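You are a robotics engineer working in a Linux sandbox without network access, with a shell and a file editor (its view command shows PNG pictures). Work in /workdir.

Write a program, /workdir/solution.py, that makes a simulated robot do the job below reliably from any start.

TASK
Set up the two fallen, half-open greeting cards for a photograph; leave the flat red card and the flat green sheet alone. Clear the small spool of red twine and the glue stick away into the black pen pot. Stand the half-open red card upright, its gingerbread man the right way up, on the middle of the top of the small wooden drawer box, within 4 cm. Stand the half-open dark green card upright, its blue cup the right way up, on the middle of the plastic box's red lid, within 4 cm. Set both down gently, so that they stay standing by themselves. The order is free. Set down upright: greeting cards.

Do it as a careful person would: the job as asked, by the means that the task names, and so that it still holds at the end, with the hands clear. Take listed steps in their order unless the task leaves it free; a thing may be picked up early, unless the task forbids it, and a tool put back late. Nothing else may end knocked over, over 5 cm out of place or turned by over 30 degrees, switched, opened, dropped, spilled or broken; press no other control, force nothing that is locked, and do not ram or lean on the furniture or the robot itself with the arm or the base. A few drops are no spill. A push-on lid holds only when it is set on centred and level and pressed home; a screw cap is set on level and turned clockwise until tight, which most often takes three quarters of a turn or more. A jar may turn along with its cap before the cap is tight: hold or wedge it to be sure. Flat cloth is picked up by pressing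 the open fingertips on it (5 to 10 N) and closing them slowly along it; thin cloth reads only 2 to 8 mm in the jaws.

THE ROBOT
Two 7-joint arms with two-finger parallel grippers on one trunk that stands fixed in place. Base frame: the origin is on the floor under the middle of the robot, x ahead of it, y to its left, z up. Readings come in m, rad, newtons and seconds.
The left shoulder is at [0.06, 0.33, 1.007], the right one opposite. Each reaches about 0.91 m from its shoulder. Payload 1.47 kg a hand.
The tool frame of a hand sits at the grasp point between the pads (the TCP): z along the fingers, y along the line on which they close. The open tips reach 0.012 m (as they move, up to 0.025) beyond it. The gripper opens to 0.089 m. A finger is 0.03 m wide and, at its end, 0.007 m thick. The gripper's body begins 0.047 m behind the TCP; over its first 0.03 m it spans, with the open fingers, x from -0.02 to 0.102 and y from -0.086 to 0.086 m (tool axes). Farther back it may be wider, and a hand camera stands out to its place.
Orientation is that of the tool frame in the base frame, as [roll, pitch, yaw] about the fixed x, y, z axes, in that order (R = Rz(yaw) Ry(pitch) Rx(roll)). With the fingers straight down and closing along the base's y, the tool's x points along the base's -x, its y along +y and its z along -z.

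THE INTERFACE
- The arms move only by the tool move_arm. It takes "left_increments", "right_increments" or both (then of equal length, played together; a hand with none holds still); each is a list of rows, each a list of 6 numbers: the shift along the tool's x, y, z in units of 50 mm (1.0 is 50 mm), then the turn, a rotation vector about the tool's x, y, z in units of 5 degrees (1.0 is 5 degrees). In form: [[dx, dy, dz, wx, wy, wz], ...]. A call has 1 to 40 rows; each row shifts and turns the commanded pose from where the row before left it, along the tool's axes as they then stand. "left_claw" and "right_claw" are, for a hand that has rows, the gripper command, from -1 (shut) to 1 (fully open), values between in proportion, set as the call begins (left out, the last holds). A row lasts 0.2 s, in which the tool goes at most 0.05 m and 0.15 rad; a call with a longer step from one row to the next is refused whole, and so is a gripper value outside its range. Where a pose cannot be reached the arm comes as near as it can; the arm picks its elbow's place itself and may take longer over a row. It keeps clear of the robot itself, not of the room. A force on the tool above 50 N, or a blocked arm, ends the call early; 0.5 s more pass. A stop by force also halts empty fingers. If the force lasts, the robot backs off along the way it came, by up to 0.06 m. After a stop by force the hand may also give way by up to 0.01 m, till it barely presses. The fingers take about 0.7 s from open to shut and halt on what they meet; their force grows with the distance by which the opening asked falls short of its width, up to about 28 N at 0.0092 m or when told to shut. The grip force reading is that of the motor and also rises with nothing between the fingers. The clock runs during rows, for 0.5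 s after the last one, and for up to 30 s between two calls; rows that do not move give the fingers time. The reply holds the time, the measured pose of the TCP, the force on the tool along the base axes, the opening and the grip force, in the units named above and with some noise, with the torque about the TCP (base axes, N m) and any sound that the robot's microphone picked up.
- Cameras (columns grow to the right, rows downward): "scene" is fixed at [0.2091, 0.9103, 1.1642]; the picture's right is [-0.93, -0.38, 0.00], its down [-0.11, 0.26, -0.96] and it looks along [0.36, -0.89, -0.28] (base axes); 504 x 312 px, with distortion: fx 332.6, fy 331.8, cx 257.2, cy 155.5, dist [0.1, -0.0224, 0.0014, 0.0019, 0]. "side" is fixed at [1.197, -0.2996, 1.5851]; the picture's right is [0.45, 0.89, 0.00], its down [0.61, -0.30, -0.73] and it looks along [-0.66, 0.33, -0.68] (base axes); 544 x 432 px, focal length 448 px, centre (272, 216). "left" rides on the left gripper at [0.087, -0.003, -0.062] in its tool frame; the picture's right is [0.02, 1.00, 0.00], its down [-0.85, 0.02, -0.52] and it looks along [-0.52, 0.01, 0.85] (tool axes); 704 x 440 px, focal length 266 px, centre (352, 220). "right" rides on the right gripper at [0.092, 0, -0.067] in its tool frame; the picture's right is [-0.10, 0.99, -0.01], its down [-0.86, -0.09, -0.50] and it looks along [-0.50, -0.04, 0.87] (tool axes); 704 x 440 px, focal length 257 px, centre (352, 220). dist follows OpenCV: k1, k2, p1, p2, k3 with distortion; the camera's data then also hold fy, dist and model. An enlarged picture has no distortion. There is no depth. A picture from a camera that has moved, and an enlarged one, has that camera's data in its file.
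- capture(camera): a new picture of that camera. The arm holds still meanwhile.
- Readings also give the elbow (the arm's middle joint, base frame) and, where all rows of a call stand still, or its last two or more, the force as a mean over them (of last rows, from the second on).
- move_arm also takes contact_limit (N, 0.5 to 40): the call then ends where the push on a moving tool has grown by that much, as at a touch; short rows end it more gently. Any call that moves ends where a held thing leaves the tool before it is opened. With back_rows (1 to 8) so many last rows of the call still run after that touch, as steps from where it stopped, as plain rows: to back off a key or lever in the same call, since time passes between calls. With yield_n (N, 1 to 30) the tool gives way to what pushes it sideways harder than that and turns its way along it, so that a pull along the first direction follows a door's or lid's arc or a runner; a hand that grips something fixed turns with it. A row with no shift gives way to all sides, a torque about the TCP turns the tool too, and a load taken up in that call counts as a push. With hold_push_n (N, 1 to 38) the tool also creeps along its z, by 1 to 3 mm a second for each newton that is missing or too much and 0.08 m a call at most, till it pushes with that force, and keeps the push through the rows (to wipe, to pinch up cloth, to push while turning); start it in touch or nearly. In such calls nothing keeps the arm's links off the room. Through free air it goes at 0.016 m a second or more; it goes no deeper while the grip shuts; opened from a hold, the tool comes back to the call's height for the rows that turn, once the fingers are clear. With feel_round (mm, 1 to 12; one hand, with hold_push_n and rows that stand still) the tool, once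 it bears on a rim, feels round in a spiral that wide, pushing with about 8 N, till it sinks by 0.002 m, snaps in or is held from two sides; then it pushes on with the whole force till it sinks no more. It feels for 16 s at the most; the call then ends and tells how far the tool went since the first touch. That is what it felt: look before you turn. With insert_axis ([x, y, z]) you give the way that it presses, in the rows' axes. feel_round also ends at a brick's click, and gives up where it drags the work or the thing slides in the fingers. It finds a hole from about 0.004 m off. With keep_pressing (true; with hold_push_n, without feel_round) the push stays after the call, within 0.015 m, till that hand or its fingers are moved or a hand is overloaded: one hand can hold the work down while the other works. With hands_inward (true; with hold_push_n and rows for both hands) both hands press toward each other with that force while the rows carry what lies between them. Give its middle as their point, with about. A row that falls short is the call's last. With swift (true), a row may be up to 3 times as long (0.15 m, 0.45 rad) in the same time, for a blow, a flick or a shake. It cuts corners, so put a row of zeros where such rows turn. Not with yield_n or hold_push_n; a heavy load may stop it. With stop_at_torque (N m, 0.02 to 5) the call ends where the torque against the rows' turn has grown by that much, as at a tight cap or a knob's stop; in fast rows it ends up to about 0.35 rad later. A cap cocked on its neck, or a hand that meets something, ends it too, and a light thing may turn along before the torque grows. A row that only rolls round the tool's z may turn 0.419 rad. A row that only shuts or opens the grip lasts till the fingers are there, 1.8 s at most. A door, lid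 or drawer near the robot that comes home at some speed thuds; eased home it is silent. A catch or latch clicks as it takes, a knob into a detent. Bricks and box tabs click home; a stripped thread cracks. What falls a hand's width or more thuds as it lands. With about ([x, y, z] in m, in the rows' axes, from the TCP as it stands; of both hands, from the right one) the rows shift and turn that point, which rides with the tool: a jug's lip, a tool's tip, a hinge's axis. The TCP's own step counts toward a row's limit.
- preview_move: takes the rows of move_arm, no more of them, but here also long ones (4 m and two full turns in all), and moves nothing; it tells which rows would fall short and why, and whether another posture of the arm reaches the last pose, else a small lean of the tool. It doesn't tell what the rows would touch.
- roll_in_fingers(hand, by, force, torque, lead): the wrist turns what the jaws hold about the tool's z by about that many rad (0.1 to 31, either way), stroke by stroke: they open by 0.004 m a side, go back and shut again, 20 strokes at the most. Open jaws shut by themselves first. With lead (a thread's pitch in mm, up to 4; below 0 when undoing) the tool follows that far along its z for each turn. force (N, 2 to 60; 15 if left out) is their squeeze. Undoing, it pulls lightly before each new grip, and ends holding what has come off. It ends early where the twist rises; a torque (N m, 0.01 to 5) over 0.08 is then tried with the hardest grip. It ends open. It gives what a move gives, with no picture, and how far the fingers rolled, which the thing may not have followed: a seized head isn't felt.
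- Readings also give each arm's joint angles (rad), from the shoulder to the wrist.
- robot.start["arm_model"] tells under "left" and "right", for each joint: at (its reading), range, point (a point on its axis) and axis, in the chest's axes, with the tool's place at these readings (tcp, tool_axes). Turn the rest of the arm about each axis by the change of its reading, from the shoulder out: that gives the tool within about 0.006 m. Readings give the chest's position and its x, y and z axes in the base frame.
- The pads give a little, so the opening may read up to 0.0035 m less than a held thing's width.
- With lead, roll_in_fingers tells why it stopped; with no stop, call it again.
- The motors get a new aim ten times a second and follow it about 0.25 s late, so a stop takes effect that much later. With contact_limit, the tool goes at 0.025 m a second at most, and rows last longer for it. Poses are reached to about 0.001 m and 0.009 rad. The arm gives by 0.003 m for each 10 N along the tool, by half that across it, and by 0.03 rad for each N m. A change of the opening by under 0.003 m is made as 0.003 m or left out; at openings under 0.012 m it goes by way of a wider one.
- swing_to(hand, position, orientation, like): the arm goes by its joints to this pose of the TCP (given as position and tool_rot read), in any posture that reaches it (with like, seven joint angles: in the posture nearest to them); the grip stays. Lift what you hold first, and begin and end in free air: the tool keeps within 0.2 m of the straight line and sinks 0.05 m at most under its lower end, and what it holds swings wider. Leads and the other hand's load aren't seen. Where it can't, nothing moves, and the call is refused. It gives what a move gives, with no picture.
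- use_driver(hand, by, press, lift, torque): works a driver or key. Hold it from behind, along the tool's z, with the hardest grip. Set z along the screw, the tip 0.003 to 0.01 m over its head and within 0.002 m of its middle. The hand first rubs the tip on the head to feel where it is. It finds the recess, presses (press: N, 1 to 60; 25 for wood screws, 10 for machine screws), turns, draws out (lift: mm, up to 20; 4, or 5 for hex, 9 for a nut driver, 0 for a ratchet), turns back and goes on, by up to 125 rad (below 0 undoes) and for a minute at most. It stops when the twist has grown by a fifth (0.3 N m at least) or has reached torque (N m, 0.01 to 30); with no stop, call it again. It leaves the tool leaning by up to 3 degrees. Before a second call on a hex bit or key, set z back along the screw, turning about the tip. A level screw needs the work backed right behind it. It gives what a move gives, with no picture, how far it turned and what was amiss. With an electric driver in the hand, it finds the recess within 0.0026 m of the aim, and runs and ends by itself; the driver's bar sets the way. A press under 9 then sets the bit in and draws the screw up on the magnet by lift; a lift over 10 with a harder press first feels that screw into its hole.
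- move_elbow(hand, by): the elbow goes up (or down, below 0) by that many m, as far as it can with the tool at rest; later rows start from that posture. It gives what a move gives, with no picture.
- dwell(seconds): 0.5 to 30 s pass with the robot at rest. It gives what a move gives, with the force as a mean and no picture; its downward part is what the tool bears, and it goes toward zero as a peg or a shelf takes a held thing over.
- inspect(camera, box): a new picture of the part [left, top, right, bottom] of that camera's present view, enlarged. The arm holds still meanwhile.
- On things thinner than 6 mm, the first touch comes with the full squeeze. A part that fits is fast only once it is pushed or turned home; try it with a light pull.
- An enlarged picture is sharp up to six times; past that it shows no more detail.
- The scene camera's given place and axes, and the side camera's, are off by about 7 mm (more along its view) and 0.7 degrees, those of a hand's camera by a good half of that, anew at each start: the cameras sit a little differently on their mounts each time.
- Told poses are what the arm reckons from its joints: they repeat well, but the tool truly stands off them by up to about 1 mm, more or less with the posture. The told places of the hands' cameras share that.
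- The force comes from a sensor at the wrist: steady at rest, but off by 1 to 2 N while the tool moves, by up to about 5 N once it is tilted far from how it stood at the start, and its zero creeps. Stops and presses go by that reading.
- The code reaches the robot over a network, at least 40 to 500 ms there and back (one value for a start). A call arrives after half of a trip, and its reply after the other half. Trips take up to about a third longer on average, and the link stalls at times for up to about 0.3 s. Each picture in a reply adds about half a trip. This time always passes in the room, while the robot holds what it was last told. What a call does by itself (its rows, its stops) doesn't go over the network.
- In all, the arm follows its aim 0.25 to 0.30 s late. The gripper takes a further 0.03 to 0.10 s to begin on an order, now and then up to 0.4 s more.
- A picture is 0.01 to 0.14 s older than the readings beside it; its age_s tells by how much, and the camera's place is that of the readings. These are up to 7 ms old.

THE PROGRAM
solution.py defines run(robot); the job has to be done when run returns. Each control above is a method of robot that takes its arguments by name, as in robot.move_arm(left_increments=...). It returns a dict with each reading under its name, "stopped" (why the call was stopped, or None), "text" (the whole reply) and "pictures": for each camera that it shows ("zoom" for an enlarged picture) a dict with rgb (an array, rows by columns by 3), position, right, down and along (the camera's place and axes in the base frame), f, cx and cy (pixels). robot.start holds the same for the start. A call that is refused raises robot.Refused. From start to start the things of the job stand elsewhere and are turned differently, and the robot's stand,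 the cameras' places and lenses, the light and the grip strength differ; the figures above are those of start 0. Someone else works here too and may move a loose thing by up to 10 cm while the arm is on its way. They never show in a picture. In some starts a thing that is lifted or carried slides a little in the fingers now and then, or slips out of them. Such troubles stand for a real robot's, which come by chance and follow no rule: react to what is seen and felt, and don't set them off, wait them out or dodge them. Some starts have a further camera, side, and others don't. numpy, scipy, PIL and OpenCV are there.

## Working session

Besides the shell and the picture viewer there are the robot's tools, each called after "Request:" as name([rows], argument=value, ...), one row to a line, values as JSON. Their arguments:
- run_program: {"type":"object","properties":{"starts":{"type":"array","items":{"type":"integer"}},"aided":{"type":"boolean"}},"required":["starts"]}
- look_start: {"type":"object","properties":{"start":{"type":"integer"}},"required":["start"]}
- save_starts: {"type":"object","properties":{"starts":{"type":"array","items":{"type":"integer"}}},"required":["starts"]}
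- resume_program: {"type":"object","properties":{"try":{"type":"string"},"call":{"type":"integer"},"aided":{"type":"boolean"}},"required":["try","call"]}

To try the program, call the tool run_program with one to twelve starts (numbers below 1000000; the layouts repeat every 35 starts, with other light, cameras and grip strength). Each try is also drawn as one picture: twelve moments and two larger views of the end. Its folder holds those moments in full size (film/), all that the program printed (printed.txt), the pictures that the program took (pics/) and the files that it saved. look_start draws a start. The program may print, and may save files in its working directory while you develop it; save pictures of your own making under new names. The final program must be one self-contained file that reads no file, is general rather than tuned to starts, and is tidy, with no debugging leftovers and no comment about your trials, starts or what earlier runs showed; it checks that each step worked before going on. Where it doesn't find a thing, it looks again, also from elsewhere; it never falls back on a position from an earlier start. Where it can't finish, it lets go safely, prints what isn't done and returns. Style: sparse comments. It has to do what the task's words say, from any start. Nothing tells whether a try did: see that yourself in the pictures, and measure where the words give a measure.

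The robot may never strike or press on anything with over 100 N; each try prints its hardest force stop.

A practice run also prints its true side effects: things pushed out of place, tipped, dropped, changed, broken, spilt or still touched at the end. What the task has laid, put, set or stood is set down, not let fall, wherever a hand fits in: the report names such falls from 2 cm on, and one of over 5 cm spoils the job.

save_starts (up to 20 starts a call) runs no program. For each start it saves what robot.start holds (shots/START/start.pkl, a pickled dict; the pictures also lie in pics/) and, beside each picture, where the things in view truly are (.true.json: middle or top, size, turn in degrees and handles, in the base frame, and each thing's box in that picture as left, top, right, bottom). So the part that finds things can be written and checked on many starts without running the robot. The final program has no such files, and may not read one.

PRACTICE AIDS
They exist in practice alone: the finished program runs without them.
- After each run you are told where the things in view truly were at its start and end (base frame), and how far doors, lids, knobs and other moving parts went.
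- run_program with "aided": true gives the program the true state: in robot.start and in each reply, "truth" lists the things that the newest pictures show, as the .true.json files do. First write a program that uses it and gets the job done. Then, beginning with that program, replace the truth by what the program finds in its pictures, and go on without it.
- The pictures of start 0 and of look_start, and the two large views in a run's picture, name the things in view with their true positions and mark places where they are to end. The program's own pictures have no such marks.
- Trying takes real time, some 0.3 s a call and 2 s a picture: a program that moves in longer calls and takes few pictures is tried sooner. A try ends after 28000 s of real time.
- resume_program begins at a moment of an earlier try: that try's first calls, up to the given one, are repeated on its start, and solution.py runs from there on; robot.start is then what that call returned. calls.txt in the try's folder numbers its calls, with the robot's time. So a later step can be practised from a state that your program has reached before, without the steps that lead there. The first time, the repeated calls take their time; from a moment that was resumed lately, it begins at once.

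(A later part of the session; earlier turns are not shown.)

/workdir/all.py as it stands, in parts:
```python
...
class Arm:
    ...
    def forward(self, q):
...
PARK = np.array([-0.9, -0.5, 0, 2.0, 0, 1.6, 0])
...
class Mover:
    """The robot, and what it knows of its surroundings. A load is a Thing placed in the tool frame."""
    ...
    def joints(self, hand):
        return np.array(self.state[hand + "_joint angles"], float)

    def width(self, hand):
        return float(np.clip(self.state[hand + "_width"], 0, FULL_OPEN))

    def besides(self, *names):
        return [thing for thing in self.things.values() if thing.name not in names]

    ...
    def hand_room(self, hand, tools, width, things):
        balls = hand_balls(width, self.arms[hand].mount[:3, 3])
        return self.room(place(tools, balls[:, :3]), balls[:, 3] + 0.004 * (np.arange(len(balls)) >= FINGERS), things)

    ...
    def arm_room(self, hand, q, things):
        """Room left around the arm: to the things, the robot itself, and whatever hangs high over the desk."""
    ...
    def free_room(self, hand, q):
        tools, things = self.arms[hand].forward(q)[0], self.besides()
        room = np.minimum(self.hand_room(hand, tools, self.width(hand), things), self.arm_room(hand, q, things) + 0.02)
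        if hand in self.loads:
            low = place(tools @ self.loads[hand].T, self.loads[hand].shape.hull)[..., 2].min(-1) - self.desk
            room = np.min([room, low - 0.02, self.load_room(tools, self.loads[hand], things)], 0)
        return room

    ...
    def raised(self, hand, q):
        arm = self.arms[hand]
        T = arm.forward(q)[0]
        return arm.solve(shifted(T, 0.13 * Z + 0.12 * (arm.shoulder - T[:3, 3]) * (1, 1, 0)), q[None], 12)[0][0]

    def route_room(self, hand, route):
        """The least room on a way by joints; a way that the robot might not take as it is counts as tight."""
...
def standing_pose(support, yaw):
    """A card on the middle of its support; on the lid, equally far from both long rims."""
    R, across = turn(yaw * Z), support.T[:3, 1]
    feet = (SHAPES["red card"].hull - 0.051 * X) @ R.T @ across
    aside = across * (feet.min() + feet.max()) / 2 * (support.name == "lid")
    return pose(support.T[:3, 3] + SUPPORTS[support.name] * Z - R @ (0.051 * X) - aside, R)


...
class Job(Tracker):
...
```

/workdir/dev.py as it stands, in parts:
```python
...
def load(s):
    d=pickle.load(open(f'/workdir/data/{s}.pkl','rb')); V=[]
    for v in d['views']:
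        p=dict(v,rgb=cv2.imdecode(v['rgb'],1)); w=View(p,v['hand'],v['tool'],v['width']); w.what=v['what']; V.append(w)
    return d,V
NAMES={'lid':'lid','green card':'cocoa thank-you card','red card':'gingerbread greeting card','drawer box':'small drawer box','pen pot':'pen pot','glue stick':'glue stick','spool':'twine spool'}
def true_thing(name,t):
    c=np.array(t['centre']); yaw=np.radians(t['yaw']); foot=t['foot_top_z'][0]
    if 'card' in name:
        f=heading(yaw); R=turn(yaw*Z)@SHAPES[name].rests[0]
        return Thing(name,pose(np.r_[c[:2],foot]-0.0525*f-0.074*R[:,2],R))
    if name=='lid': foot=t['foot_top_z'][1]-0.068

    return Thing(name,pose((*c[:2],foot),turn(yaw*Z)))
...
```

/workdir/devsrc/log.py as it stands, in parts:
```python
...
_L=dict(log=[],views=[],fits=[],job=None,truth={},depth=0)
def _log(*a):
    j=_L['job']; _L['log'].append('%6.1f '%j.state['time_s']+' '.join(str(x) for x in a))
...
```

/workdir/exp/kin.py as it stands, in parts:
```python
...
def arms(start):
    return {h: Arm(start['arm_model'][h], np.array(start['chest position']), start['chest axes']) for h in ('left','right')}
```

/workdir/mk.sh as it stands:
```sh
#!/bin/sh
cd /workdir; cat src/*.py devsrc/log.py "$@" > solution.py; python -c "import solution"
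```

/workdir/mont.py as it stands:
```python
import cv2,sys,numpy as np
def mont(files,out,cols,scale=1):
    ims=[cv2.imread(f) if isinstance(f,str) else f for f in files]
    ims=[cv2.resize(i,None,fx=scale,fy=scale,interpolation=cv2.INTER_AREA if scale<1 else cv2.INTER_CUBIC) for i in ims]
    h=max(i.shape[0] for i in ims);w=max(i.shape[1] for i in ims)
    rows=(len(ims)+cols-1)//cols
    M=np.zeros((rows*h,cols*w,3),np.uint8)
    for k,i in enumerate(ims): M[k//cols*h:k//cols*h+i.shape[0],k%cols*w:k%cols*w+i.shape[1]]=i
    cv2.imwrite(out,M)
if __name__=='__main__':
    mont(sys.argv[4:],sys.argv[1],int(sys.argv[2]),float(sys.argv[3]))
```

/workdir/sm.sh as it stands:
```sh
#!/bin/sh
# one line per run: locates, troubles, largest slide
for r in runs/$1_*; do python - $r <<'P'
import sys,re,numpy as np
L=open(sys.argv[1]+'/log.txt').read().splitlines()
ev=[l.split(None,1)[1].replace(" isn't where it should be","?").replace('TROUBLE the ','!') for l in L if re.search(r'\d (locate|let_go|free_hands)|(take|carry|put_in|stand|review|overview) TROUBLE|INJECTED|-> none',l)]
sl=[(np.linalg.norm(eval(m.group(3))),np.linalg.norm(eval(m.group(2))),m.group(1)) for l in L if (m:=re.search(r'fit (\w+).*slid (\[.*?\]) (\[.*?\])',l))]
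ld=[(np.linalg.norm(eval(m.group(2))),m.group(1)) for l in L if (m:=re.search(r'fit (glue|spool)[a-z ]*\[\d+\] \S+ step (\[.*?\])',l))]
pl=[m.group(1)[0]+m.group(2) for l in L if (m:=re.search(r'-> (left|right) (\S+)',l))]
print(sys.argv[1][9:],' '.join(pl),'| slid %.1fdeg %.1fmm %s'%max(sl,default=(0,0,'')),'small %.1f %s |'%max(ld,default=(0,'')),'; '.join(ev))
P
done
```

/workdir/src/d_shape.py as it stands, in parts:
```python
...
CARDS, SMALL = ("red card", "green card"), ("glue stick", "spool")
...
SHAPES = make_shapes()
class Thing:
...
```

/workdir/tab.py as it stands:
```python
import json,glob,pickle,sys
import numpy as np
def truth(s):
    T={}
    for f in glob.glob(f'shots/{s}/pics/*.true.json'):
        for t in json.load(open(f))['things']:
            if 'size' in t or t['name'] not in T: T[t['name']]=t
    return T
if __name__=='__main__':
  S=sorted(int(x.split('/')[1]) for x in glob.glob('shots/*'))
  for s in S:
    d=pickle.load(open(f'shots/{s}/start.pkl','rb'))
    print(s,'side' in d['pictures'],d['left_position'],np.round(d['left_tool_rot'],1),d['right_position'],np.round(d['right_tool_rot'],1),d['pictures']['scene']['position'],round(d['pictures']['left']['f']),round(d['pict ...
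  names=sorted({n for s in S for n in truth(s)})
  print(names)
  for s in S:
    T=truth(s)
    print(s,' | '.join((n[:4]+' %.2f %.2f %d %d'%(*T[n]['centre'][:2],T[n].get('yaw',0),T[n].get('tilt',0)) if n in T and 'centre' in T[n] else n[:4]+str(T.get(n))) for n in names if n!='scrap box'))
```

Request:
run_program(starts=[123,124,125,126,127,128,129,130,131,132,133,134])

```text
start 123: the program ran to its end; ended at 394 s after 203 calls; force stops 0; side effects: none; picture: runs/030_start123/film.png
truly, at the start (base frame, m): twine spool middle [0.643, 0.208, 0.783], turned -87.0 degrees; pen pot middle [0.811, 0.251, 0.822], turned -83.0 degrees; glue stick middle [0.534, 0.535, 0.815], turned 14.0 degrees; gingerbread greeting card middle [0.533, 0.168, 0.795], turned -63.0 degrees; small drawer box middle [0.799, -0.013, 0.831], turned -86.0 degrees; cocoa thank-you card middle [0.568, -0.277, 0.795], turned -62.0 degrees; lid middle [0.572, -0.015, 0.826], turned -88.0 degrees
truly, at the end (base frame, m): twine spool middle [0.827, 0.252, 0.793], turned -127.0 degrees; pen pot middle [0.809, 0.254, 0.822], turned -85.0 degrees; glue stick middle [0.793, 0.26, 0.826], turned -29.0 degrees; gingerbread greeting card middle [0.801, -0.026, 0.969], turned -162.0 degrees; small drawer box middle [0.799, -0.013, 0.831], turned -86.0 degrees; cocoa thank-you card middle [0.583, -0.019, 0.905], turned -104.0 degrees; lid middle [0.572, -0.015, 0.826], turned -88.0 degrees
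truly, parts that move: pull tab slides from 0 (shut) to 12 (open) mm: 0 at the start, 0 to 0 on the way, 0 at the end; buttons drawer slides from 0 (shut) to 95 (open) mm: 0 at the start, 0 to 0 on the way, 0 at the end; bells drawer slides from 0 (shut) to 95 (open) mm: 0 at the start, 0 to 0 on the way, 0 at the end; twine drawer slides from 0 (shut) to 95 (open) mm: 0 at the start, 0 to 0 on the way, 0 at the end; foam drawer slides from 0 (shut) to 95 (open) mm: 0 at the start, 0 to 0 on the way, 0 at the end; gems drawer slides from 0 (shut) to 95 (open) mm: 0 at the start, 0 to 0 on the way, 0 at the end; spare drawer slides from 0 (shut) to 95 (open) mm: 0 at the start, 0 to 0 on the way, 0 at the end; blending foam slides from 0 (shut) to 5 (open) mm: -0 at the start, -0 to -0 on the way, -0 at the end
All done.

start 124: the program ran to its end; ended at 341 s after 201 calls; force stops 0; side effects: none; picture: runs/030_start124/film.png
truly, at the start (base frame, m): twine spool middle [0.618, 0.1, 0.782], turned -93.0 degrees; pen pot middle [0.716, 0.095, 0.821], turned 10.0 degrees; glue stick middle [0.461, 0.162, 0.814], turned 7.0 degrees; gingerbread greeting card middle [0.504, 0.072, 0.794], turned -70.0 degrees; small drawer box middle [0.745, -0.145, 0.83], turned -83.0 degrees; cocoa thank-you card middle [0.49, -0.374, 0.794], turned -68.0 degrees; lid middle [0.518, -0.122, 0.825], turned -80.0 degrees; scrap box middle [0.518, -0.122, 0.796], turned -80.0 degrees
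truly, at the end (base frame, m): twine spool middle [0.727, 0.093, 0.792], turned -136.0 degrees; pen pot middle [0.715, 0.096, 0.821], turned 10.0 degrees; glue stick middle [0.693, 0.103, 0.825], turned 6.0 degrees; gingerbread greeting card middle [0.735, -0.138, 0.968], turned 66.0 degrees; small drawer box middle [0.745, -0.145, 0.83], turned -83.0 degrees; cocoa thank-you card middle [0.531, -0.127, 0.904], turned -96.0 degrees; lid middle [0.518, -0.122, 0.825], turned -80.0 degrees
truly, parts that move: pull tab slides from 0 (shut) to 12 (open) mm: 0 at the start, 0 to 0 on the way, 0 at the end; buttons drawer slides from 0 (shut) to 95 (open) mm: 0 at the start, 0 to 0 on the way, 0 at the end; bells drawer slides from 0 (shut) to 95 (open) mm: 0 at the start, 0 to 0 on the way, 0 at the end; foam drawer slides from 0 (shut) to 95 (open) mm: 0 at the start, 0 to 0 on the way, 0 at the end; gems drawer slides from 0 (shut) to 95 (open) mm: 0 at the start, 0 to 0 on the way, 0 at the end; twine drawer slides from 0 (shut) to 95 (open) mm: 0 at the start, 0 to 0 on the way, 0 at the end; spare drawer slides from 0 (shut) to 95 (open) mm: 0 at the start, 0 to 0 on the way, 0 at the end; blending foam slides from 0 (shut) to 5 (open) mm: -0 at the start, -0 to -0 on the way, -0 at the end
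All done.

start 125: the program ran to its end; ended at 404 s after 200 calls; force stops 0; side effects: none; picture: runs/030_start125/film.png
truly, at the start (base frame, m): twine spool middle [0.633, 0.154, 0.767], turned -84.0 degrees; pen pot middle [0.838, 0.2, 0.807], turned -175.0 degrees; glue stick middle [0.414, 0.246, 0.8], turned 78.0 degrees; gingerbread greeting card middle [0.526, 0.108, 0.779], turned -61.0 degrees; small drawer box middle [0.803, -0.069, 0.815], turned -69.0 degrees; cocoa thank-you card middle [0.583, -0.334, 0.779], turned -59.0 degrees; lid middle [0.582, -0.091, 0.811], turned -96.0 degrees
truly, at the end (base frame, m): twine spool middle [0.822, 0.203, 0.778], turned -107.0 degrees; pen pot middle [0.837, 0.202, 0.807], turned -176.0 degrees; glue stick middle [0.857, 0.213, 0.81], turned 38.0 degrees; gingerbread greeting card middle [0.808, -0.083, 0.953], turned -146.0 degrees; small drawer box middle [0.803, -0.069, 0.815], turned -69.0 degrees; cocoa thank-you card middle [0.595, -0.1, 0.889], turned -113.0 degrees; lid middle [0.582, -0.091, 0.811], turned -96.0 degrees
truly, parts that move: pull tab slides from 0 (shut) to 12 (open) mm: 0 at the start, 0 to 0 on the way, 0 at the end; buttons drawer slides from 0 (shut) to 95 (open) mm: 0 at the start, 0 to 0 on the way, 0 at the end; bells drawer slides from 0 (shut) to 95 (open) mm: 0 at the start, 0 to 0 on the way, 0 at the end; foam drawer slides from 0 (shut) to 95 (open) mm: 0 at the start, 0 to 0 on the way, 0 at the end; twine drawer slides from 0 (shut) to 95 (open) mm: 0 at the start, 0 to 0 on the way, 0 at the end; gems drawer slides from 0 (shut) to 95 (open) mm: 0 at the start, 0 to 0 on the way, 0 at the end; spare drawer slides from 0 (shut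) to 95 (open) mm: 0 at the start, 0 to 0 on the way, 0 at the end; blending foam slides from 0 (shut) to 5 (open) mm: -0 at the start, -0 to -0 on the way, -0 at the end
All done.

start 126: the program ran to its end; ended at 372 s after 222 calls; force stops 0; side effects: none; picture: runs/030_start126/film.png
truly, at the start (base frame, m): twine spool middle [0.595, 0.117, 0.766], turned -90.0 degrees; pen pot middle [0.81, 0.142, 0.806], turned -15.0 degrees; glue stick middle [0.583, 0.335, 0.799], turned -165.0 degrees; gingerbread greeting card middle [0.483, 0.083, 0.778], turned -66.0 degrees; small drawer box middle [0.744, -0.115, 0.814], turned -84.0 degrees; cocoa thank-you card middle [0.494, -0.363, 0.778], turned -65.0 degrees; lid middle [0.508, -0.118, 0.81], turned -109.0 degrees; scrap box middle [0.508, -0.118, 0.78], turned -109.0 degrees
truly, at the end (base frame, m): twine spool middle [0.832, 0.141, 0.777], turned -131.0 degrees; pen pot middle [0.812, 0.144, 0.806], turned -13.0 degrees; glue stick middle [0.793, 0.149, 0.809], turned -177.0 degrees; gingerbread greeting card middle [0.749, -0.128, 0.952], turned -145.0 degrees; small drawer box middle [0.744, -0.115, 0.814], turned -84.0 degrees; cocoa thank-you card middle [0.518, -0.128, 0.888], turned -125.0 degrees; lid middle [0.508, -0.118, 0.81], turned -109.0 degrees
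truly, parts that move: pull tab slides from 0 (shut) to 12 (open) mm: 0 at the start, 0 to 0 on the way, 0 at the end; buttons drawer slides from 0 (shut) to 95 (open) mm: 0 at the start, 0 to 0 on the way, 0 at the end; bells drawer slides from 0 (shut) to 95 (open) mm: 0 at the start, 0 to 0 on the way, 0 at the end; foam drawer slides from 0 (shut) to 95 (open) mm: 0 at the start, 0 to 0 on the way, 0 at the end; twine drawer slides from 0 (shut) to 95 (open) mm: 0 at the start, 0 to 0 on the way, 0 at the end; gems drawer slides from 0 (shut) to 95 (open) mm: 0 at the start, 0 to 0 on the way, 0 at the end; spare drawer slides from 0 (shut) to 95 (open) mm: 0 at the start, 0 to 0 on the way, 0 at the end; glass cleaner spray trigger turns from 0 (shut) to 20 (open) degrees: -0 at the start, -0 to -0 on the way, -0 at the end
Trying again: the red card isn't where it should be
All done.

start 127: the program ran to its end; ended at 419 s after 229 calls; force stops 0; side effects: none; picture: runs/030_start127/film.png
truly, at the start (base frame, m): twine spool middle [0.624, 0.177, 0.777], turned -88.0 degrees; pen pot middle [0.803, 0.232, 0.816], turned 24.0 degrees; glue stick middle [0.565, 0.433, 0.809], turned 41.0 degrees; gingerbread greeting card middle [0.513, 0.14, 0.789], turned -65.0 degrees; small drawer box middle [0.771, -0.058, 0.825], turned -75.0 degrees; cocoa thank-you card middle [0.537, -0.305, 0.789], turned -63.0 degrees; lid middle [0.55, -0.07, 0.82], turned -95.0 degrees; scrap box middle [0.55, -0.07, 0.791], turned -95.0 degrees
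truly, at the end (base frame, m): twine spool middle [0.811, 0.213, 0.787], turned -48.0 degrees; pen pot middle [0.803, 0.232, 0.816], turned 24.0 degrees; glue stick middle [0.788, 0.241, 0.82], turned 63.0 degrees; gingerbread greeting card middle [0.776, -0.071, 0.963], turned -150.0 degrees; small drawer box middle [0.771, -0.058, 0.825], turned -75.0 degrees; cocoa thank-you card middle [0.562, -0.078, 0.899], turned -111.0 degrees; lid middle [0.55, -0.07, 0.82], turned -95.0 degrees
truly, parts that move: pull tab slides from 0 (shut) to 12 (open) mm: 0 at the start, 0 to 0 on the way, 0 at the end; buttons drawer slides from 0 (shut) to 95 (open) mm: 0 at the start, 0 to 0 on the way, 0 at the end; bells drawer slides from 0 (shut) to 95 (open) mm: 0 at the start, 0 to 0 on the way, 0 at the end; foam drawer slides from 0 (shut) to 95 (open) mm: 0 at the start, 0 to 0 on the way, 0 at the end; twine drawer slides from 0 (shut) to 95 (open) mm: 0 at the start, 0 to 0 on the way, 0 at the end; gems drawer slides from 0 (shut) to 95 (open) mm: 0 at the start, 0 to 0 on the way, 0 at the end; spare drawer slides from 0 (shut) to 95 (open) mm: 0 at the start, 0 to 0 on the way, 0 at the end; blending foam slides from 0 (shut) to 5 (open) mm: -0 at the start, -0 to -0 on the way, -0 at the end
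Trying again: the pen pot isn't where it should be
All done.

start 128: the program ran to its end; ended at 303 s after 167 calls; force stops 0; side effects: none; picture: runs/030_start128/film.png
truly, at the start (base frame, m): twine spool middle [0.573, 0.191, 0.778], turned -87.0 degrees; pen pot middle [0.739, 0.201, 0.818], turned -71.0 degrees; glue stick middle [0.435, 0.346, 0.811], turned -162.0 degrees; gingerbread greeting card middle [0.463, 0.151, 0.79], turned -64.0 degrees; small drawer box middle [0.739, -0.032, 0.826], turned -84.0 degrees; cocoa thank-you card middle [0.496, -0.294, 0.79], turned -62.0 degrees; lid middle [0.513, -0.055, 0.822], turned -71.0 degrees; scrap box middle [0.513, -0.055, 0.792], turned -71.0 degrees
truly, at the end (base frame, m): twine spool middle [0.755, 0.206, 0.789], turned -98.0 degrees; pen pot middle [0.74, 0.2, 0.818], turned -67.0 degrees; glue stick middle [0.716, 0.204, 0.821], turned -152.0 degrees; gingerbread greeting card middle [0.728, -0.044, 0.964], turned 156.0 degrees; small drawer box middle [0.739, -0.032, 0.826], turned -84.0 degrees; cocoa thank-you card middle [0.496, -0.294, 0.79], turned -62.0 degrees; lid middle [0.513, -0.055, 0.822], turned -71.0 degrees
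truly, parts that move: pull tab slides from 0 (shut) to 12 (open) mm: 0 at the start, 0 to 0 on the way, 0 at the end; buttons drawer slides from 0 (shut) to 95 (open) mm: 0 at the start, 0 to 0 on the way, 0 at the end; bells drawer slides from 0 (shut) to 95 (open) mm: 0 at the start, 0 to 0 on the way, 0 at the end; twine drawer slides from 0 (shut) to 95 (open) mm: 0 at the start, 0 to 0 on the way, 0 at the end; foam drawer slides from 0 (shut) to 95 (open) mm: 0 at the start, 0 to 0 on the way, 0 at the end; gems drawer slides from 0 (shut) to 95 (open) mm: 0 at the start, 0 to 0 on the way, 0 at the end; spare drawer slides from 0 (shut) to 95 (open) mm: 0 at the start, 0 to 0 on the way, 0 at the end; blending foam slides from 0 (shut) to 5 (open) mm: -0 at the start, -0 to -0 on the way, -0 at the end
Trying again: the left arm stopped: stopped in row 1 (left hand): the held thing left the tool; the commanded pose is now the measured one
Trying again: no free way for the left arm
Trying again: no free way for the left arm
Trying again: no free way for the left arm
Trying again: no free way for the left arm
Trying again: no free way for the left arm
Trying again: no free way for the left arm
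Trying again: no free way for the left arm
Trying again: no free way for the left arm
Trying again: no free way for the left arm
Trying again: no free way for the left arm
Trying again: no free way for the left arm
Trying again: no free way for the left arm
Trying again: no free way for the left arm
Trying again: no free way for the left arm
Trying again: no free way for the left arm
Not done: the green card isn't standing on the lid

start 129: the program ran to its end; ended at 377 s after 226 calls; force stops 0; side effects: none; picture: runs/030_start129/film.png
truly, at the start (base frame, m): twine spool middle [0.662, 0.065, 0.769], turned -94.0 degrees; pen pot middle [0.799, 0.119, 0.808], turned -92.0 degrees; glue stick middle [0.602, 0.123, 0.801], turned 104.0 degrees; gingerbread greeting card middle [0.548, 0.039, 0.781], turned -73.0 degrees; small drawer box middle [0.794, -0.174, 0.817], turned -94.0 degrees; cocoa thank-you card middle [0.526, -0.406, 0.781], turned -69.0 degrees; lid middle [0.563, -0.165, 0.812], turned -113.0 degrees
truly, at the end (base frame, m): twine spool middle [0.817, 0.117, 0.779], turned -135.0 degrees; pen pot middle [0.801, 0.119, 0.808], turned -91.0 degrees; glue stick middle [0.784, 0.126, 0.812], turned 90.0 degrees; gingerbread greeting card middle [0.798, -0.19, 0.955], turned -156.0 degrees; small drawer box middle [0.794, -0.174, 0.817], turned -94.0 degrees; cocoa thank-you card middle [0.572, -0.177, 0.891], turned -129.0 degrees; lid middle [0.563, -0.165, 0.812], turned -113.0 degrees
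truly, parts that move: buttons drawer slides from 0 (shut) to 95 (open) mm: 0 at the start, 0 to 0 on the way, 0 at the end; bells drawer slides from 0 (shut) to 95 (open) mm: 0 at the start, 0 to 0 on the way, 0 at the end; foam drawer slides from 0 (shut) to 95 (open) mm: 0 at the start, 0 to 0 on the way, 0 at the end; gems drawer slides from 0 (shut) to 95 (open) mm: 0 at the start, 0 to 0 on the way, 0 at the end; twine drawer slides from 0 (shut) to 95 (open) mm: 0 at the start, 0 to 0 on the way, 0 at the end; spare drawer slides from 0 (shut) to 95 (open) mm: 0 at the start, 0 to 0 on the way, 0 at the end; heat tool switch slides from 0 (shut) to 8 (open) mm: 0 at the start, 0 to 0 on the way, 0 at the end; pull tab slides from 0 (shut) to 12 (open) mm: 0 at the start, 0 to 0 on the way, 0 at the end
Trying again: the red card isn't where it should be
All done.

start 130: the program ran to its end; ended at 397 s after 222 calls; force stops 0; side effects: none; picture: runs/030_start130/film.png
truly, at the start (base frame, m): twine spool middle [0.609, 0.128, 0.774], turned -91.0 degrees; pen pot middle [0.804, 0.125, 0.814], turned 35.0 degrees; glue stick middle [0.619, 0.442, 0.807], turned -128.0 degrees; gingerbread greeting card middle [0.496, 0.097, 0.786], turned -68.0 degrees; small drawer box middle [0.745, -0.106, 0.822], turned -90.0 degrees; cocoa thank-you card middle [0.496, -0.349, 0.786], turned -66.0 degrees; lid middle [0.514, -0.098, 0.818], turned -105.0 degrees; scrap box middle [0.514, -0.098, 0.789], turned -105.0 degrees; ink pad lid middle [0.599, -0.312, 0.79], turned -91.0 degrees; ink pad middle [0.599, -0.312, 0.785], turned -91.0 degrees; ink pad lid middle [0.599, -0.312, 0.771], turned -91.0 degrees; ink pad middle [0.599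, -0.312, 0.766], turned -91.0 degrees
truly, at the end (base frame, m): twine spool middle [0.819, 0.116, 0.785], turned -146.0 degrees; pen pot middle [0.804, 0.125, 0.814], turned 35.0 degrees; glue stick middle [0.789, 0.13, 0.817], turned -144.0 degrees; gingerbread greeting card middle [0.748, -0.119, 0.96], turned -151.0 degrees; small drawer box middle [0.745, -0.106, 0.822], turned -90.0 degrees; cocoa thank-you card middle [0.524, -0.109, 0.896], turned -121.0 degrees; lid middle [0.514, -0.098, 0.818], turned -105.0 degrees
truly, parts that move: pull tab slides from 0 (shut) to 12 (open) mm: 0 at the start, 0 to 0 on the way, 0 at the end; buttons drawer slides from 0 (shut) to 95 (open) mm: 0 at the start, 0 to 0 on the way, 0 at the end; bells drawer slides from 0 (shut) to 95 (open) mm: 0 at the start, 0 to 0 on the way, 0 at the end; foam drawer slides from 0 (shut) to 95 (open) mm: 0 at the start, 0 to 0 on the way, 0 at the end; twine drawer slides from 0 (shut) to 95 (open) mm: 0 at the start, 0 to 0 on the way, 0 at the end; gems drawer slides from 0 (shut) to 95 (open) mm: 0 at the start, 0 to 0 on the way, 0 at the end; spare drawer slides from 0 (shut) to 95 (open) mm: 0 at the start, 0 to 0 on the way, 0 at the end; glass cleaner spray trigger turns from 0 (shut) to 20 (open) degrees: -0 at the start, -0 to -0 on the way, -0 at the end
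Trying again: the green card isn't where it should be
All done.

start 131: the program ran to its end; ended at 406 s after 226 calls; force stops 0; side effects: none; picture: runs/030_start131/film.png
truly, at the start (base frame, m): twine spool middle [0.663, 0.044, 0.781], turned -97.0 degrees; pen pot middle [0.823, 0.07, 0.821], turned 174.0 degrees; glue stick middle [0.554, 0.3, 0.814], turned -9.0 degrees; gingerbread greeting card middle [0.547, 0.024, 0.794], turned -73.0 degrees; small drawer box middle [0.787, -0.2, 0.829], turned -97.0 degrees; cocoa thank-you card middle [0.505, -0.42, 0.794], turned -72.0 degrees; lid middle [0.545, -0.177, 0.825], turned -79.0 degrees; scrap box middle [0.545, -0.177, 0.796], turned -79.0 degrees
truly, at the end (base frame, m): twine spool middle [0.809, 0.085, 0.792], turned -149.0 degrees; pen pot middle [0.823, 0.07, 0.821], turned 174.0 degrees; glue stick middle [0.841, 0.075, 0.824], turned -54.0 degrees; gingerbread greeting card middle [0.774, -0.201, 0.967], turned 112.0 degrees; small drawer box middle [0.787, -0.2, 0.829], turned -97.0 degrees; cocoa thank-you card middle [0.558, -0.181, 0.904], turned -95.0 degrees; lid middle [0.545, -0.177, 0.825], turned -79.0 degrees
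truly, parts that move: buttons drawer slides from 0 (shut) to 95 (open) mm: 0 at the start, 0 to 0 on the way, 0 at the end; bells drawer slides from 0 (shut) to 95 (open) mm: 0 at the start, 0 to 0 on the way, 0 at the end; foam drawer slides from 0 (shut) to 95 (open) mm: 0 at the start, 0 to 0 on the way, 0 at the end; twine drawer slides from 0 (shut) to 95 (open) mm: 0 at the start, 0 to 0 on the way, 0 at the end; spare drawer slides from 0 (shut) to 95 (open) mm: 0 at the start, 0 to 0 on the way, 0 at the end; gems drawer slides from 0 (shut) to 95 (open) mm: 0 at the start, 0 to 0 on the way, 0 at the end; pull tab slides from 0 (shut) to 12 (open) mm: 0 at the start, 0 to 0 on the way, 0 at the end; blending foam slides from 0 (shut) to 5 (open) mm: -0 at the start, -0 to -0 on the way, -0 at the end
Trying again: the left arm stopped: stopped in row 4 (left hand): the held thing left the tool; the commanded pose is now the measured one
All done.

start 132: the program ran to its end; ended at 426 s after 220 calls; force stops 0; side effects: none; picture: runs/030_start132/film.png
truly, at the start (base frame, m): twine spool middle [0.674, 0.063, 0.782], turned -96.0 degrees; pen pot middle [0.769, 0.054, 0.822], turned -130.0 degrees; glue stick middle [0.729, 0.421, 0.815], turned -99.0 degrees; gingerbread greeting card middle [0.559, 0.042, 0.794], turned -73.0 degrees; small drawer box middle [0.798, -0.184, 0.83], turned -92.0 degrees; cocoa thank-you card middle [0.521, -0.403, 0.794], turned -71.0 degrees; lid middle [0.562, -0.167, 0.825], turned -86.0 degrees; scrap box middle [0.562, -0.167, 0.796], turned -86.0 degrees
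truly, at the end (base frame, m): twine spool middle [0.779, 0.053, 0.793], turned -147.0 degrees; pen pot middle [0.769, 0.057, 0.822], turned -132.0 degrees; glue stick middle [0.752, 0.067, 0.825], turned -126.0 degrees; gingerbread greeting card middle [0.796, -0.196, 0.968], turned -167.0 degrees; small drawer box middle [0.798, -0.184, 0.83], turned -92.0 degrees; cocoa thank-you card middle [0.574, -0.173, 0.904], turned -102.0 degrees; lid middle [0.562, -0.167, 0.826], turned -86.0 degrees
truly, parts that move: buttons drawer slides from 0 (shut) to 95 (open) mm: 0 at the start, 0 to 0 on the way, 0 at the end; bells drawer slides from 0 (shut) to 95 (open) mm: 0 at the start, 0 to 0 on the way, 0 at the end; foam drawer slides from 0 (shut) to 95 (open) mm: 0 at the start, 0 to 0 on the way, 0 at the end; twine drawer slides from 0 (shut) to 95 (open) mm: 0 at the start, 0 to 0 on the way, 0 at the end; spare drawer slides from 0 (shut) to 95 (open) mm: 0 at the start, 0 to 0 on the way, 0 at the end; gems drawer slides from 0 (shut) to 95 (open) mm: 0 at the start, 0 to 0 on the way, 0 at the end; pull tab slides from 0 (shut) to 12 (open) mm: 0 at the start, 0 to 0 on the way, 0 at the end; front of the card base turns from 0 (shut) to 178 (open) degrees: -0 at the start, -0 to -0 on the way, -0 at the end
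Trying again: the green card isn't where it should be
All done.

start 133: the program ran to its end; ended at 362 s after 224 calls; force stops 0; side effects: none; picture: runs/030_start133/film.png
truly, at the start (base frame, m): twine spool middle [0.609, 0.075, 0.768], turned -91.0 degrees; pen pot middle [0.713, 0.068, 0.807], turned -88.0 degrees; glue stick middle [0.606, 0.264, 0.8], turned -44.0 degrees; gingerbread greeting card middle [0.496, 0.044, 0.78], turned -68.0 degrees; small drawer box middle [0.749, -0.157, 0.816], turned -90.0 degrees; cocoa thank-you card middle [0.495, -0.402, 0.78], turned -67.0 degrees; lid middle [0.525, -0.16, 0.811], turned -85.0 degrees; scrap box middle [0.525, -0.16, 0.782], turned -85.0 degrees
truly, at the end (base frame, m): twine spool middle [0.721, 0.065, 0.778], turned -136.0 degrees; pen pot middle [0.712, 0.068, 0.807], turned -88.0 degrees; glue stick middle [0.691, 0.077, 0.811], turned -73.0 degrees; gingerbread greeting card middle [0.753, -0.171, 0.954], turned -152.0 degrees; small drawer box middle [0.749, -0.157, 0.816], turned -90.0 degrees; cocoa thank-you card middle [0.538, -0.167, 0.89], turned -101.0 degrees; lid middle [0.525, -0.16, 0.811], turned -85.0 degrees
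truly, parts that move: pull tab slides from 0 (shut) to 12 (open) mm: 0 at the start, 0 to 0 on the way, 0 at the end; buttons drawer slides from 0 (shut) to 95 (open) mm: 0 at the start, 0 to 0 on the way, 0 at the end; bells drawer slides from 0 (shut) to 95 (open) mm: 0 at the start, 0 to 0 on the way, 0 at the end; foam drawer slides from 0 (shut) to 95 (open) mm: 0 at the start, 0 to 0 on the way, 0 at the end; gems drawer slides from 0 (shut) to 95 (open) mm: 0 at the start, 0 to 0 on the way, 0 at the end; twine drawer slides from 0 (shut) to 95 (open) mm: 0 at the start, 0 to 0 on the way, 0 at the end; spare drawer slides from 0 (shut) to 95 (open) mm: 0 at the start, 0 to 0 on the way, 0 at the end; blending foam slides from 0 (shut) to 5 (open) mm: -0 at the start, -0 to -0 on the way, -0 at the end
Trying again: the red card isn't where it should be
All done.

start 134: the program ran to its end; ended at 383 s after 236 calls; force stops 0; side effects: none; picture: runs/030_start134/film.png
truly, at the start (base frame, m): twine spool middle [0.616, 0.051, 0.775], turned -96.0 degrees; pen pot middle [0.805, 0.063, 0.814], turned -45.0 degrees; glue stick middle [0.423, 0.095, 0.807], turned 142.0 degrees; gingerbread greeting card middle [0.501, 0.03, 0.787], turned -73.0 degrees; small drawer box middle [0.738, -0.193, 0.823], turned -96.0 degrees; cocoa thank-you card middle [0.461, -0.414, 0.787], turned -72.0 degrees; lid middle [0.5, -0.174, 0.818], turned -109.0 degrees; scrap box middle [0.5, -0.174, 0.789], turned -109.0 degrees
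truly, at the end (base frame, m): twine spool middle [0.788, 0.056, 0.785], turned -137.0 degrees; pen pot middle [0.805, 0.063, 0.814], turned -44.0 degrees; glue stick middle [0.817, 0.045, 0.818], turned -151.0 degrees; gingerbread greeting card middle [0.744, -0.207, 0.961], turned -142.0 degrees; small drawer box middle [0.738, -0.193, 0.823], turned -96.0 degrees; cocoa thank-you card middle [0.509, -0.185, 0.897], turned -125.0 degrees; lid middle [0.5, -0.174, 0.818], turned -109.0 degrees
truly, parts that move: buttons drawer slides from 0 (shut) to 95 (open) mm: 0 at the start, 0 to 0 on the way, 0 at the end; bells drawer slides from 0 (shut) to 95 (open) mm: 0 at the start, 0 to 0 on the way, 0 at the end; foam drawer slides from 0 (shut) to 95 (open) mm: 0 at the start, 0 to 0 on the way, 0 at the end; pull tab slides from 0 (shut) to 12 (open) mm: 0 at the start, 0 to 0 on the way, 0 at the end; gems drawer slides from 0 (shut) to 95 (open) mm: 0 at the start, 0 to 0 on the way, 0 at the end; twine drawer slides from 0 (shut) to 95 (open) mm: 0 at the start, 0 to 0 on the way, 0 at the end; spare drawer slides from 0 (shut) to 95 (open) mm: 0 at the start, 0 to 0 on the way, 0 at the end; blending foam slides from 0 (shut) to 5 (open) mm: -0 at the start, -0 to -0 on the way, -0 at the end
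Trying again: the red card isn't where it should be
All done.
```

```bash
cd /workdir && tail -14 runs/030_start128/calls.txt | cut -c1-200; python - <<'E'
import cv2
im=cv2.imread('runs/030_start128/film.png'); cv2.imwrite('v/a.png',im[600:])
E
ls runs/030_start128/pics | tail -4
```

```text
154 282.7 s swing_to
155 284.4 s swing_to
156 284.6 s inspect
157 286.9 s swing_to
158 287.1 s inspect
159 289.8 s swing_to
160 289.9 s inspect
161 292.2 s swing_to
162 292.3 s inspect
163 295.0 s swing_to
164 295.1 s inspect
165 298.6 s swing_to
166 298.8 s inspect
167 302.5 s swing_to
195_zoom.json
195_zoom.png
198_zoom.json
198_zoom.png
```

View /workdir/v/a.png

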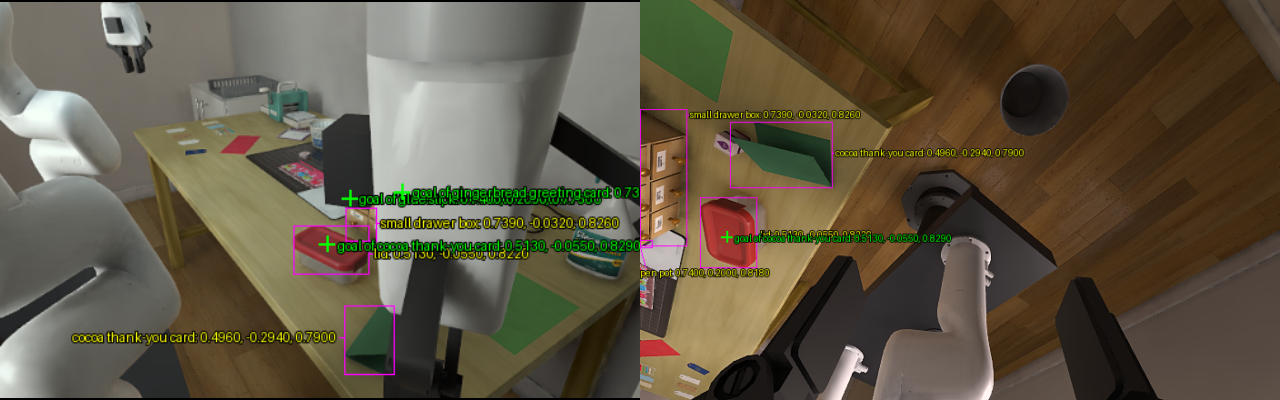

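```bash
cd /workdir && cat >> devsrc/log.py <<'E'
_route=Mover.route
def route(self,hand,goal):
    r=_route(self,hand,goal)
    if r is None:
        _log('NO ROUTE',hand); _L.setdefault('stuck',[]).append(dict(hand=hand,goal=goal,state={k:v for k,v in self.state.items() if k!='pictures'},desk=self.desk,things={n:t.T for n,t in self.things.items()},loads={h:(t.name,t.T) for h,t in self.loads.items()}))
        pickle.dump((self.robot.start,_L['stuck']),open('stuck.pkl','wb'))
    return r
Mover.route=route
E
./mk.sh
```

```text
(no output)
```

Request:
run_program(starts=[128,127])

```text
start 128: the program ran to its end; ended at 377 s after 223 calls; force stops 0; side effects: none; picture: runs/031_start128/film.png
truly, at the start (base frame, m): twine spool middle [0.573, 0.191, 0.778], turned -87.0 degrees; pen pot middle [0.739, 0.201, 0.818], turned -71.0 degrees; glue stick middle [0.435, 0.346, 0.811], turned -162.0 degrees; gingerbread greeting card middle [0.463, 0.151, 0.79], turned -64.0 degrees; small drawer box middle [0.739, -0.032, 0.826], turned -84.0 degrees; cocoa thank-you card middle [0.496, -0.294, 0.79], turned -62.0 degrees; lid middle [0.513, -0.055, 0.822], turned -71.0 degrees; scrap box middle [0.513, -0.055, 0.792], turned -71.0 degrees
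truly, at the end (base frame, m): twine spool middle [0.745, 0.184, 0.789], turned -8.0 degrees; pen pot middle [0.739, 0.201, 0.818], turned -71.0 degrees; glue stick middle [0.728, 0.213, 0.821], turned 139.0 degrees; gingerbread greeting card middle [0.73, -0.043, 0.964], turned 156.0 degrees; small drawer box middle [0.739, -0.032, 0.826], turned -84.0 degrees; cocoa thank-you card middle [0.527, -0.058, 0.9], turned -87.0 degrees; lid middle [0.513, -0.055, 0.822], turned -71.0 degrees
truly, parts that move: pull tab slides from 0 (shut) to 12 (open) mm: 0 at the start, 0 to 0 on the way, 0 at the end; buttons drawer slides from 0 (shut) to 95 (open) mm: 0 at the start, 0 to 0 on the way, 0 at the end; bells drawer slides from 0 (shut) to 95 (open) mm: 0 at the start, 0 to 0 on the way, 0 at the end; twine drawer slides from 0 (shut) to 95 (open) mm: 0 at the start, 0 to 0 on the way, 0 at the end; foam drawer slides from 0 (shut) to 95 (open) mm: 0 at the start, 0 to 0 on the way, 0 at the end; gems drawer slides from 0 (shut) to 95 (open) mm: 0 at the start, 0 to 0 on the way, 0 at the end; spare drawer slides from 0 (shut) to 95 (open) mm: 0 at the start, 0 to 0 on the way, 0 at the end; blending foam slides from 0 (shut) to 5 (open) mm: -0 at the start, -0 to -0 on the way, -0 at the end
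Trying again: the left arm stopped: stopped in row 6 (left hand): the held thing left the tool; the commanded pose is now the measured one
All done.

start 127: the program ran to its end; ended at 372 s after 201 calls; force stops 0; side effects: none; picture: runs/031_start127/film.png
truly, at the start (base frame, m): twine spool middle [0.624, 0.177, 0.777], turned -88.0 degrees; pen pot middle [0.803, 0.232, 0.816], turned 24.0 degrees; glue stick middle [0.565, 0.433, 0.809], turned 41.0 degrees; gingerbread greeting card middle [0.513, 0.14, 0.789], turned -65.0 degrees; small drawer box middle [0.771, -0.058, 0.825], turned -75.0 degrees; cocoa thank-you card middle [0.537, -0.305, 0.789], turned -63.0 degrees; lid middle [0.55, -0.07, 0.82], turned -95.0 degrees; scrap box middle [0.55, -0.07, 0.791], turned -95.0 degrees
truly, at the end (base frame, m): twine spool middle [0.816, 0.222, 0.787], turned 27.0 degrees; pen pot middle [0.806, 0.23, 0.816], turned 25.0 degrees; glue stick middle [0.792, 0.241, 0.82], turned 65.0 degrees; gingerbread greeting card middle [0.775, -0.07, 0.963], turned -150.0 degrees; small drawer box middle [0.771, -0.058, 0.825], turned -75.0 degrees; cocoa thank-you card middle [0.561, -0.079, 0.899], turned -111.0 degrees; lid middle [0.55, -0.07, 0.82], turned -95.0 degrees
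truly, parts that move: pull tab slides from 0 (shut) to 12 (open) mm: 0 at the start, 0 to 0 on the way, 0 at the end; buttons drawer slides from 0 (shut) to 95 (open) mm: 0 at the start, 0 to 0 on the way, 0 at the end; bells drawer slides from 0 (shut) to 95 (open) mm: 0 at the start, 0 to 0 on the way, 0 at the end; foam drawer slides from 0 (shut) to 95 (open) mm: 0 at the start, 0 to 0 on the way, 0 at the end; twine drawer slides from 0 (shut) to 95 (open) mm: 0 at the start, 0 to 0 on the way, 0 at the end; gems drawer slides from 0 (shut) to 95 (open) mm: 0 at the start, 0 to 0 on the way, 0 at the end; spare drawer slides from 0 (shut) to 95 (open) mm: 0 at the start, 0 to 0 on the way, 0 at the end; blending foam slides from 0 (shut) to 5 (open) mm: -0 at the start, -0 to -0 on the way, -0 at the end
All done.
```

```bash
cd /workdir; ./sm.sh 031 | cut -c1-200; sed -n '95,150p' runs/030_start128/calls.txt | awk '{printf "%s:%s:%s ",$1,$2,substr($4,1,2)}'; echo; python - <<'E'
import json,glob,numpy as np
for f in sorted(glob.glob('runs/030_start128/pics/*_zoom.json'))[-24:-10]:
    j=json.load(open(f)); print(f[-13:-10],np.round(j['position'],3),np.round(j['along'],2),round(j['f']))
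E
```

```text
start127 l0.7 l2.7 r1.7 r1.2 | slid 5.6deg 7.2mm green small 0.7 spool | 
start128 l0.6 l3.2 l2.7 l2.3 r1.2 | slid 2.1deg 2.6mm green small 1.1 glue | take !left arm stopped: stopped in row 6 (left hand): the held thing left the tool; the commanded pose is now the measured 
95:176.4:in 96:180.0:mo 97:180.1:in 98:182.9:mo 99:183.0:in 100:185.2:mo 101:187.0:mo 102:188.9:mo 103:189.0:in 104:191.6:sw 105:191.8:in 106:192.0:in 107:192.2:pr 108:193.2:mo 109:199.7:mo 110:203.0:mo 111:204.9:mo 112:206.9:mo 113:208.6:mo 114:210.4:sw 115:210.5:in 116:211.8:sw 117:211.9:in 118:215.2:sw 119:215.3:pr 120:217.2:mo 121:217.3:in 122:221.3:mo 123:221.4:in 124:224.2:mo 125:224.3:in 126:226.2:mo 127:228.3:mo 128:230.2:mo 129:230.3:in 130:232.9:sw 131:235.8:sw 132:235.9:in 133:236.2:in 134:236.4:pr 135:237.7:mo 136:240.3:mo 137:240.5:in 138:242.7:mo 139:246.2:mo 140:246.4:in 141:248.4:mo 142:250.7:mo 143:252.3:mo 144:267.8:sw 145:267.9:in 146:270.5:sw 147:270.6:in 148:272.9:sw 149:273.0:in 150:275.7:sw 
127 [0.65  0.228 1.029] [-0.43 -0.27 -0.86] 620
129 [0.81  0.22  1.093] [-0.26 -0.11 -0.96] 622
130 [0.81  0.22  1.093] [-0.26 -0.11 -0.96] 864
141 [0.788 0.178 1.146] [-0.24  0.09 -0.97] 1376
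143 [0.768 0.245 1.147] [-0.18 -0.08 -0.98] 1376
147 [0.291 0.031 0.893] [ 0.82  0.56 -0.11] 445
149 [0.291 0.031 0.821] [ 0.82  0.56 -0.1 ] 496
152 [0.313 0.066 0.802] [ 0.82  0.56 -0.11] 355
156 [0.309 0.075 0.975] [ 0.82  0.56 -0.11] 348
159 [ 0.727 -0.055  1.204] [ 0.07 -0.   -1.  ] 331
160 [ 0.727 -0.055  1.204] [ 0.07 -0.   -1.  ] 672
165 [ 0.727 -0.055  1.161] [ 0.03 -0.   -1.  ] 336
168 [ 0.727 -0.055  1.138] [ 0.02 -0.01 -1.  ] 336
175 [0.62 0.32 1.25] [ 0.08 -0.08 -0.99] 250
```

```bash
cd /workdir && cat > solution.py <<'E'
import pickle
def run(robot):
    pickle.dump({k: v for k, v in robot.start.items() if k != "pictures"}, open("state.pkl", "wb"))
    print(robot.start["left_joint angles"], robot.start["right_joint angles"], robot.start["left_position"])
E
```

```text
(no output)
```

Request:
resume_program(try="030_start128", call=143)

```text
start 128: the program ran to its end; ended at 252 s after 0 calls; force stops 0; side effects: none; picture: runs/032_start128/film.png
truly, at the start (base frame, m): twine spool middle [0.573, 0.191, 0.778], turned -87.0 degrees; pen pot middle [0.739, 0.201, 0.818], turned -71.0 degrees; glue stick middle [0.435, 0.346, 0.811], turned -162.0 degrees; gingerbread greeting card middle [0.463, 0.151, 0.79], turned -64.0 degrees; small drawer box middle [0.739, -0.032, 0.826], turned -84.0 degrees; cocoa thank-you card middle [0.496, -0.294, 0.79], turned -62.0 degrees; lid middle [0.513, -0.055, 0.822], turned -71.0 degrees; scrap box middle [0.513, -0.055, 0.792], turned -71.0 degrees
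truly, at the end (base frame, m): twine spool middle [0.755, 0.206, 0.789], turned -98.0 degrees; pen pot middle [0.74, 0.2, 0.818], turned -67.0 degrees; glue stick middle [0.716, 0.204, 0.821], turned -152.0 degrees; gingerbread greeting card middle [0.728, -0.044, 0.964], turned 156.0 degrees; small drawer box middle [0.739, -0.032, 0.826], turned -84.0 degrees; cocoa thank-you card middle [0.496, -0.294, 0.79], turned -62.0 degrees; lid middle [0.513, -0.055, 0.822], turned -71.0 degrees; bells drawer middle [0.729, -0.033, 0.847], slid to 0.0 (shut 0.0, open 0.095); twine drawer middle [0.739, -0.126, 0.847], slid to 0.0 (shut 0.0, open 0.095); buttons drawer middle [0.719, 0.059, 0.847], slid to 0.0 (shut 0.0, open 0.095); gems drawer middle [0.729, -0.033, 0.786], slid to 0.0 (shut 0.0, open 0.095); spare drawer middle [0.739, -0.126, 0.786], slid to 0.0 (shut 0.0, open 0.095); foam drawer middle [0.719, 0.059, 0.786], slid to 0.0 (shut 0.0, open 0.095); scrap box middle [0.513, -0.055, 0.792], turned -71.0 degrees; ink pad lid middle [0.596, -0.249, 0.794], turned -87.0 degrees; ink pad middle [0.596, -0.249, 0.789], turned -87.0 degrees
truly, parts that move: pull tab slides from 0 (shut) to 12 (open) mm: 0 at the start, 0 to 0 on the way, 0 at the end; buttons drawer slides from 0 (shut) to 95 (open) mm: 0 at the start, 0 to 0 on the way, 0 at the end; bells drawer slides from 0 (shut) to 95 (open) mm: 0 at the start, 0 to 0 on the way, 0 at the end; twine drawer slides from 0 (shut) to 95 (open) mm: 0 at the start, 0 to 0 on the way, 0 at the end; foam drawer slides from 0 (shut) to 95 (open) mm: 0 at the start, 0 to 0 on the way, 0 at the end; gems drawer slides from 0 (shut) to 95 (open) mm: 0 at the start, 0 to 0 on the way, 0 at the end; spare drawer slides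 from 0 (shut) to 95 (open) mm: 0 at the start, 0 to 0 on the way, 0 at the end; glass cleaner spray trigger turns from 0 (shut) to 20 (open) degrees: -0 at the start, -0 to -0 on the way, -0 at the end
[0.686, 0.721, 0.051, 0.625, -0.438, 1.431, 0.831] [-0.902, -0.501, 0.003, 2.0, 0.002, 1.6, -0.002] [0.6557, -0.0581, 1.1589]
```

```bash
cd /workdir && cp final_v1.py solution.py; ls runs | tail -2
```

```text
031_start128
032_start128
```

```bash
cd /workdir && cat > t37.py <<'E'
from dev import *
from tab import truth
class Fake:
    def __init__(s,st): s.start=st
st=pickle.load(open('shots/23/start.pkl','rb')); T=truth(23); now=pickle.load(open('runs/032_start128/state.pkl','rb'))
P=Job(Fake(st)); P.state=now; print(st['chest position'],now['chest position'])
P.things={n:true_thing(n,T[NAMES[n]]) for n in SHAPES if n not in SMALL}; P.desk=T['glue stick']['foot_top_z'][0]
hand='left'; q=P.joints(hand); arm=P.arms[hand]; print(arm.forward(q)[0].round(3))
for yaw in (156+16,):
    P.things['red card']=Thing('red card',standing_pose(P.things['drawer box'],np.radians(yaw)))
    print('free',P.free_room(hand,np.array([q,PARK])),'arm',P.arm_room(hand,q[None],P.besides()),'route',P.route(hand,PARK))
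    l=P.raised(hand,q); print('lifted',l.round(2),arm.forward(l)[0][:3,3])
    for b in (PARK,l):
        qs=q+(b-q)*np.linspace(0,1,12)[:,None]; tools=arm.forward(qs)[0]
        print(' hand',P.hand_room(hand,tools,P.width(hand),P.besides()).round(3),'\n arm ',(P.arm_room(hand,qs,P.besides())+0.02).round(3),'\n z',tools[:,2,3].round(2),P.route_room(hand,[q,b]))
    print(P.route_room(hand,[l,PARK]))
E
python t37.py
```

```text
[-0.0001, 0.0001, 1.0069] [-0.0001, -0.0001, 1.0072]
[[ 0.849  0.133  0.511  0.656]
 [ 0.112 -0.991  0.07  -0.058]
 [ 0.516 -0.002 -0.857  1.159]
 [ 0.     0.     0.     1.   ]]
free [0.02357044 0.16924488] arm [0.00357044] route None
lifted [ 0.76  0.61 -0.04  0.55 -0.39  1.77  0.7 ] [ 0.5797708  -0.00499771  1.22165524]
 hand [0.098 0.108 0.164 0.236 0.304 0.35  0.397 0.403 0.397 0.387 0.375 0.36 ] 
 arm  [0.024 0.005 0.016 0.033 0.053 0.076 0.105 0.113 0.134 0.15  0.166 0.169] 
 z [1.16 1.17 1.18 1.19 1.2  1.2  1.2  1.19 1.19 1.18 1.16 1.15] 0.0028924577874091216
 hand [0.098 0.105 0.112 0.119 0.127 0.135 0.144 0.152 0.161 0.17  0.178 0.187] 
 arm  [ 0.024  0.017  0.01   0.003 -0.004 -0.002  0.003  0.002  0.006  0.012  0.018  0.022] 
 z [1.16 1.17 1.17 1.18 1.18 1.19 1.19 1.2  1.21 1.21 1.22 1.22] -0.00413354613781278
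0.021621017309985464
```

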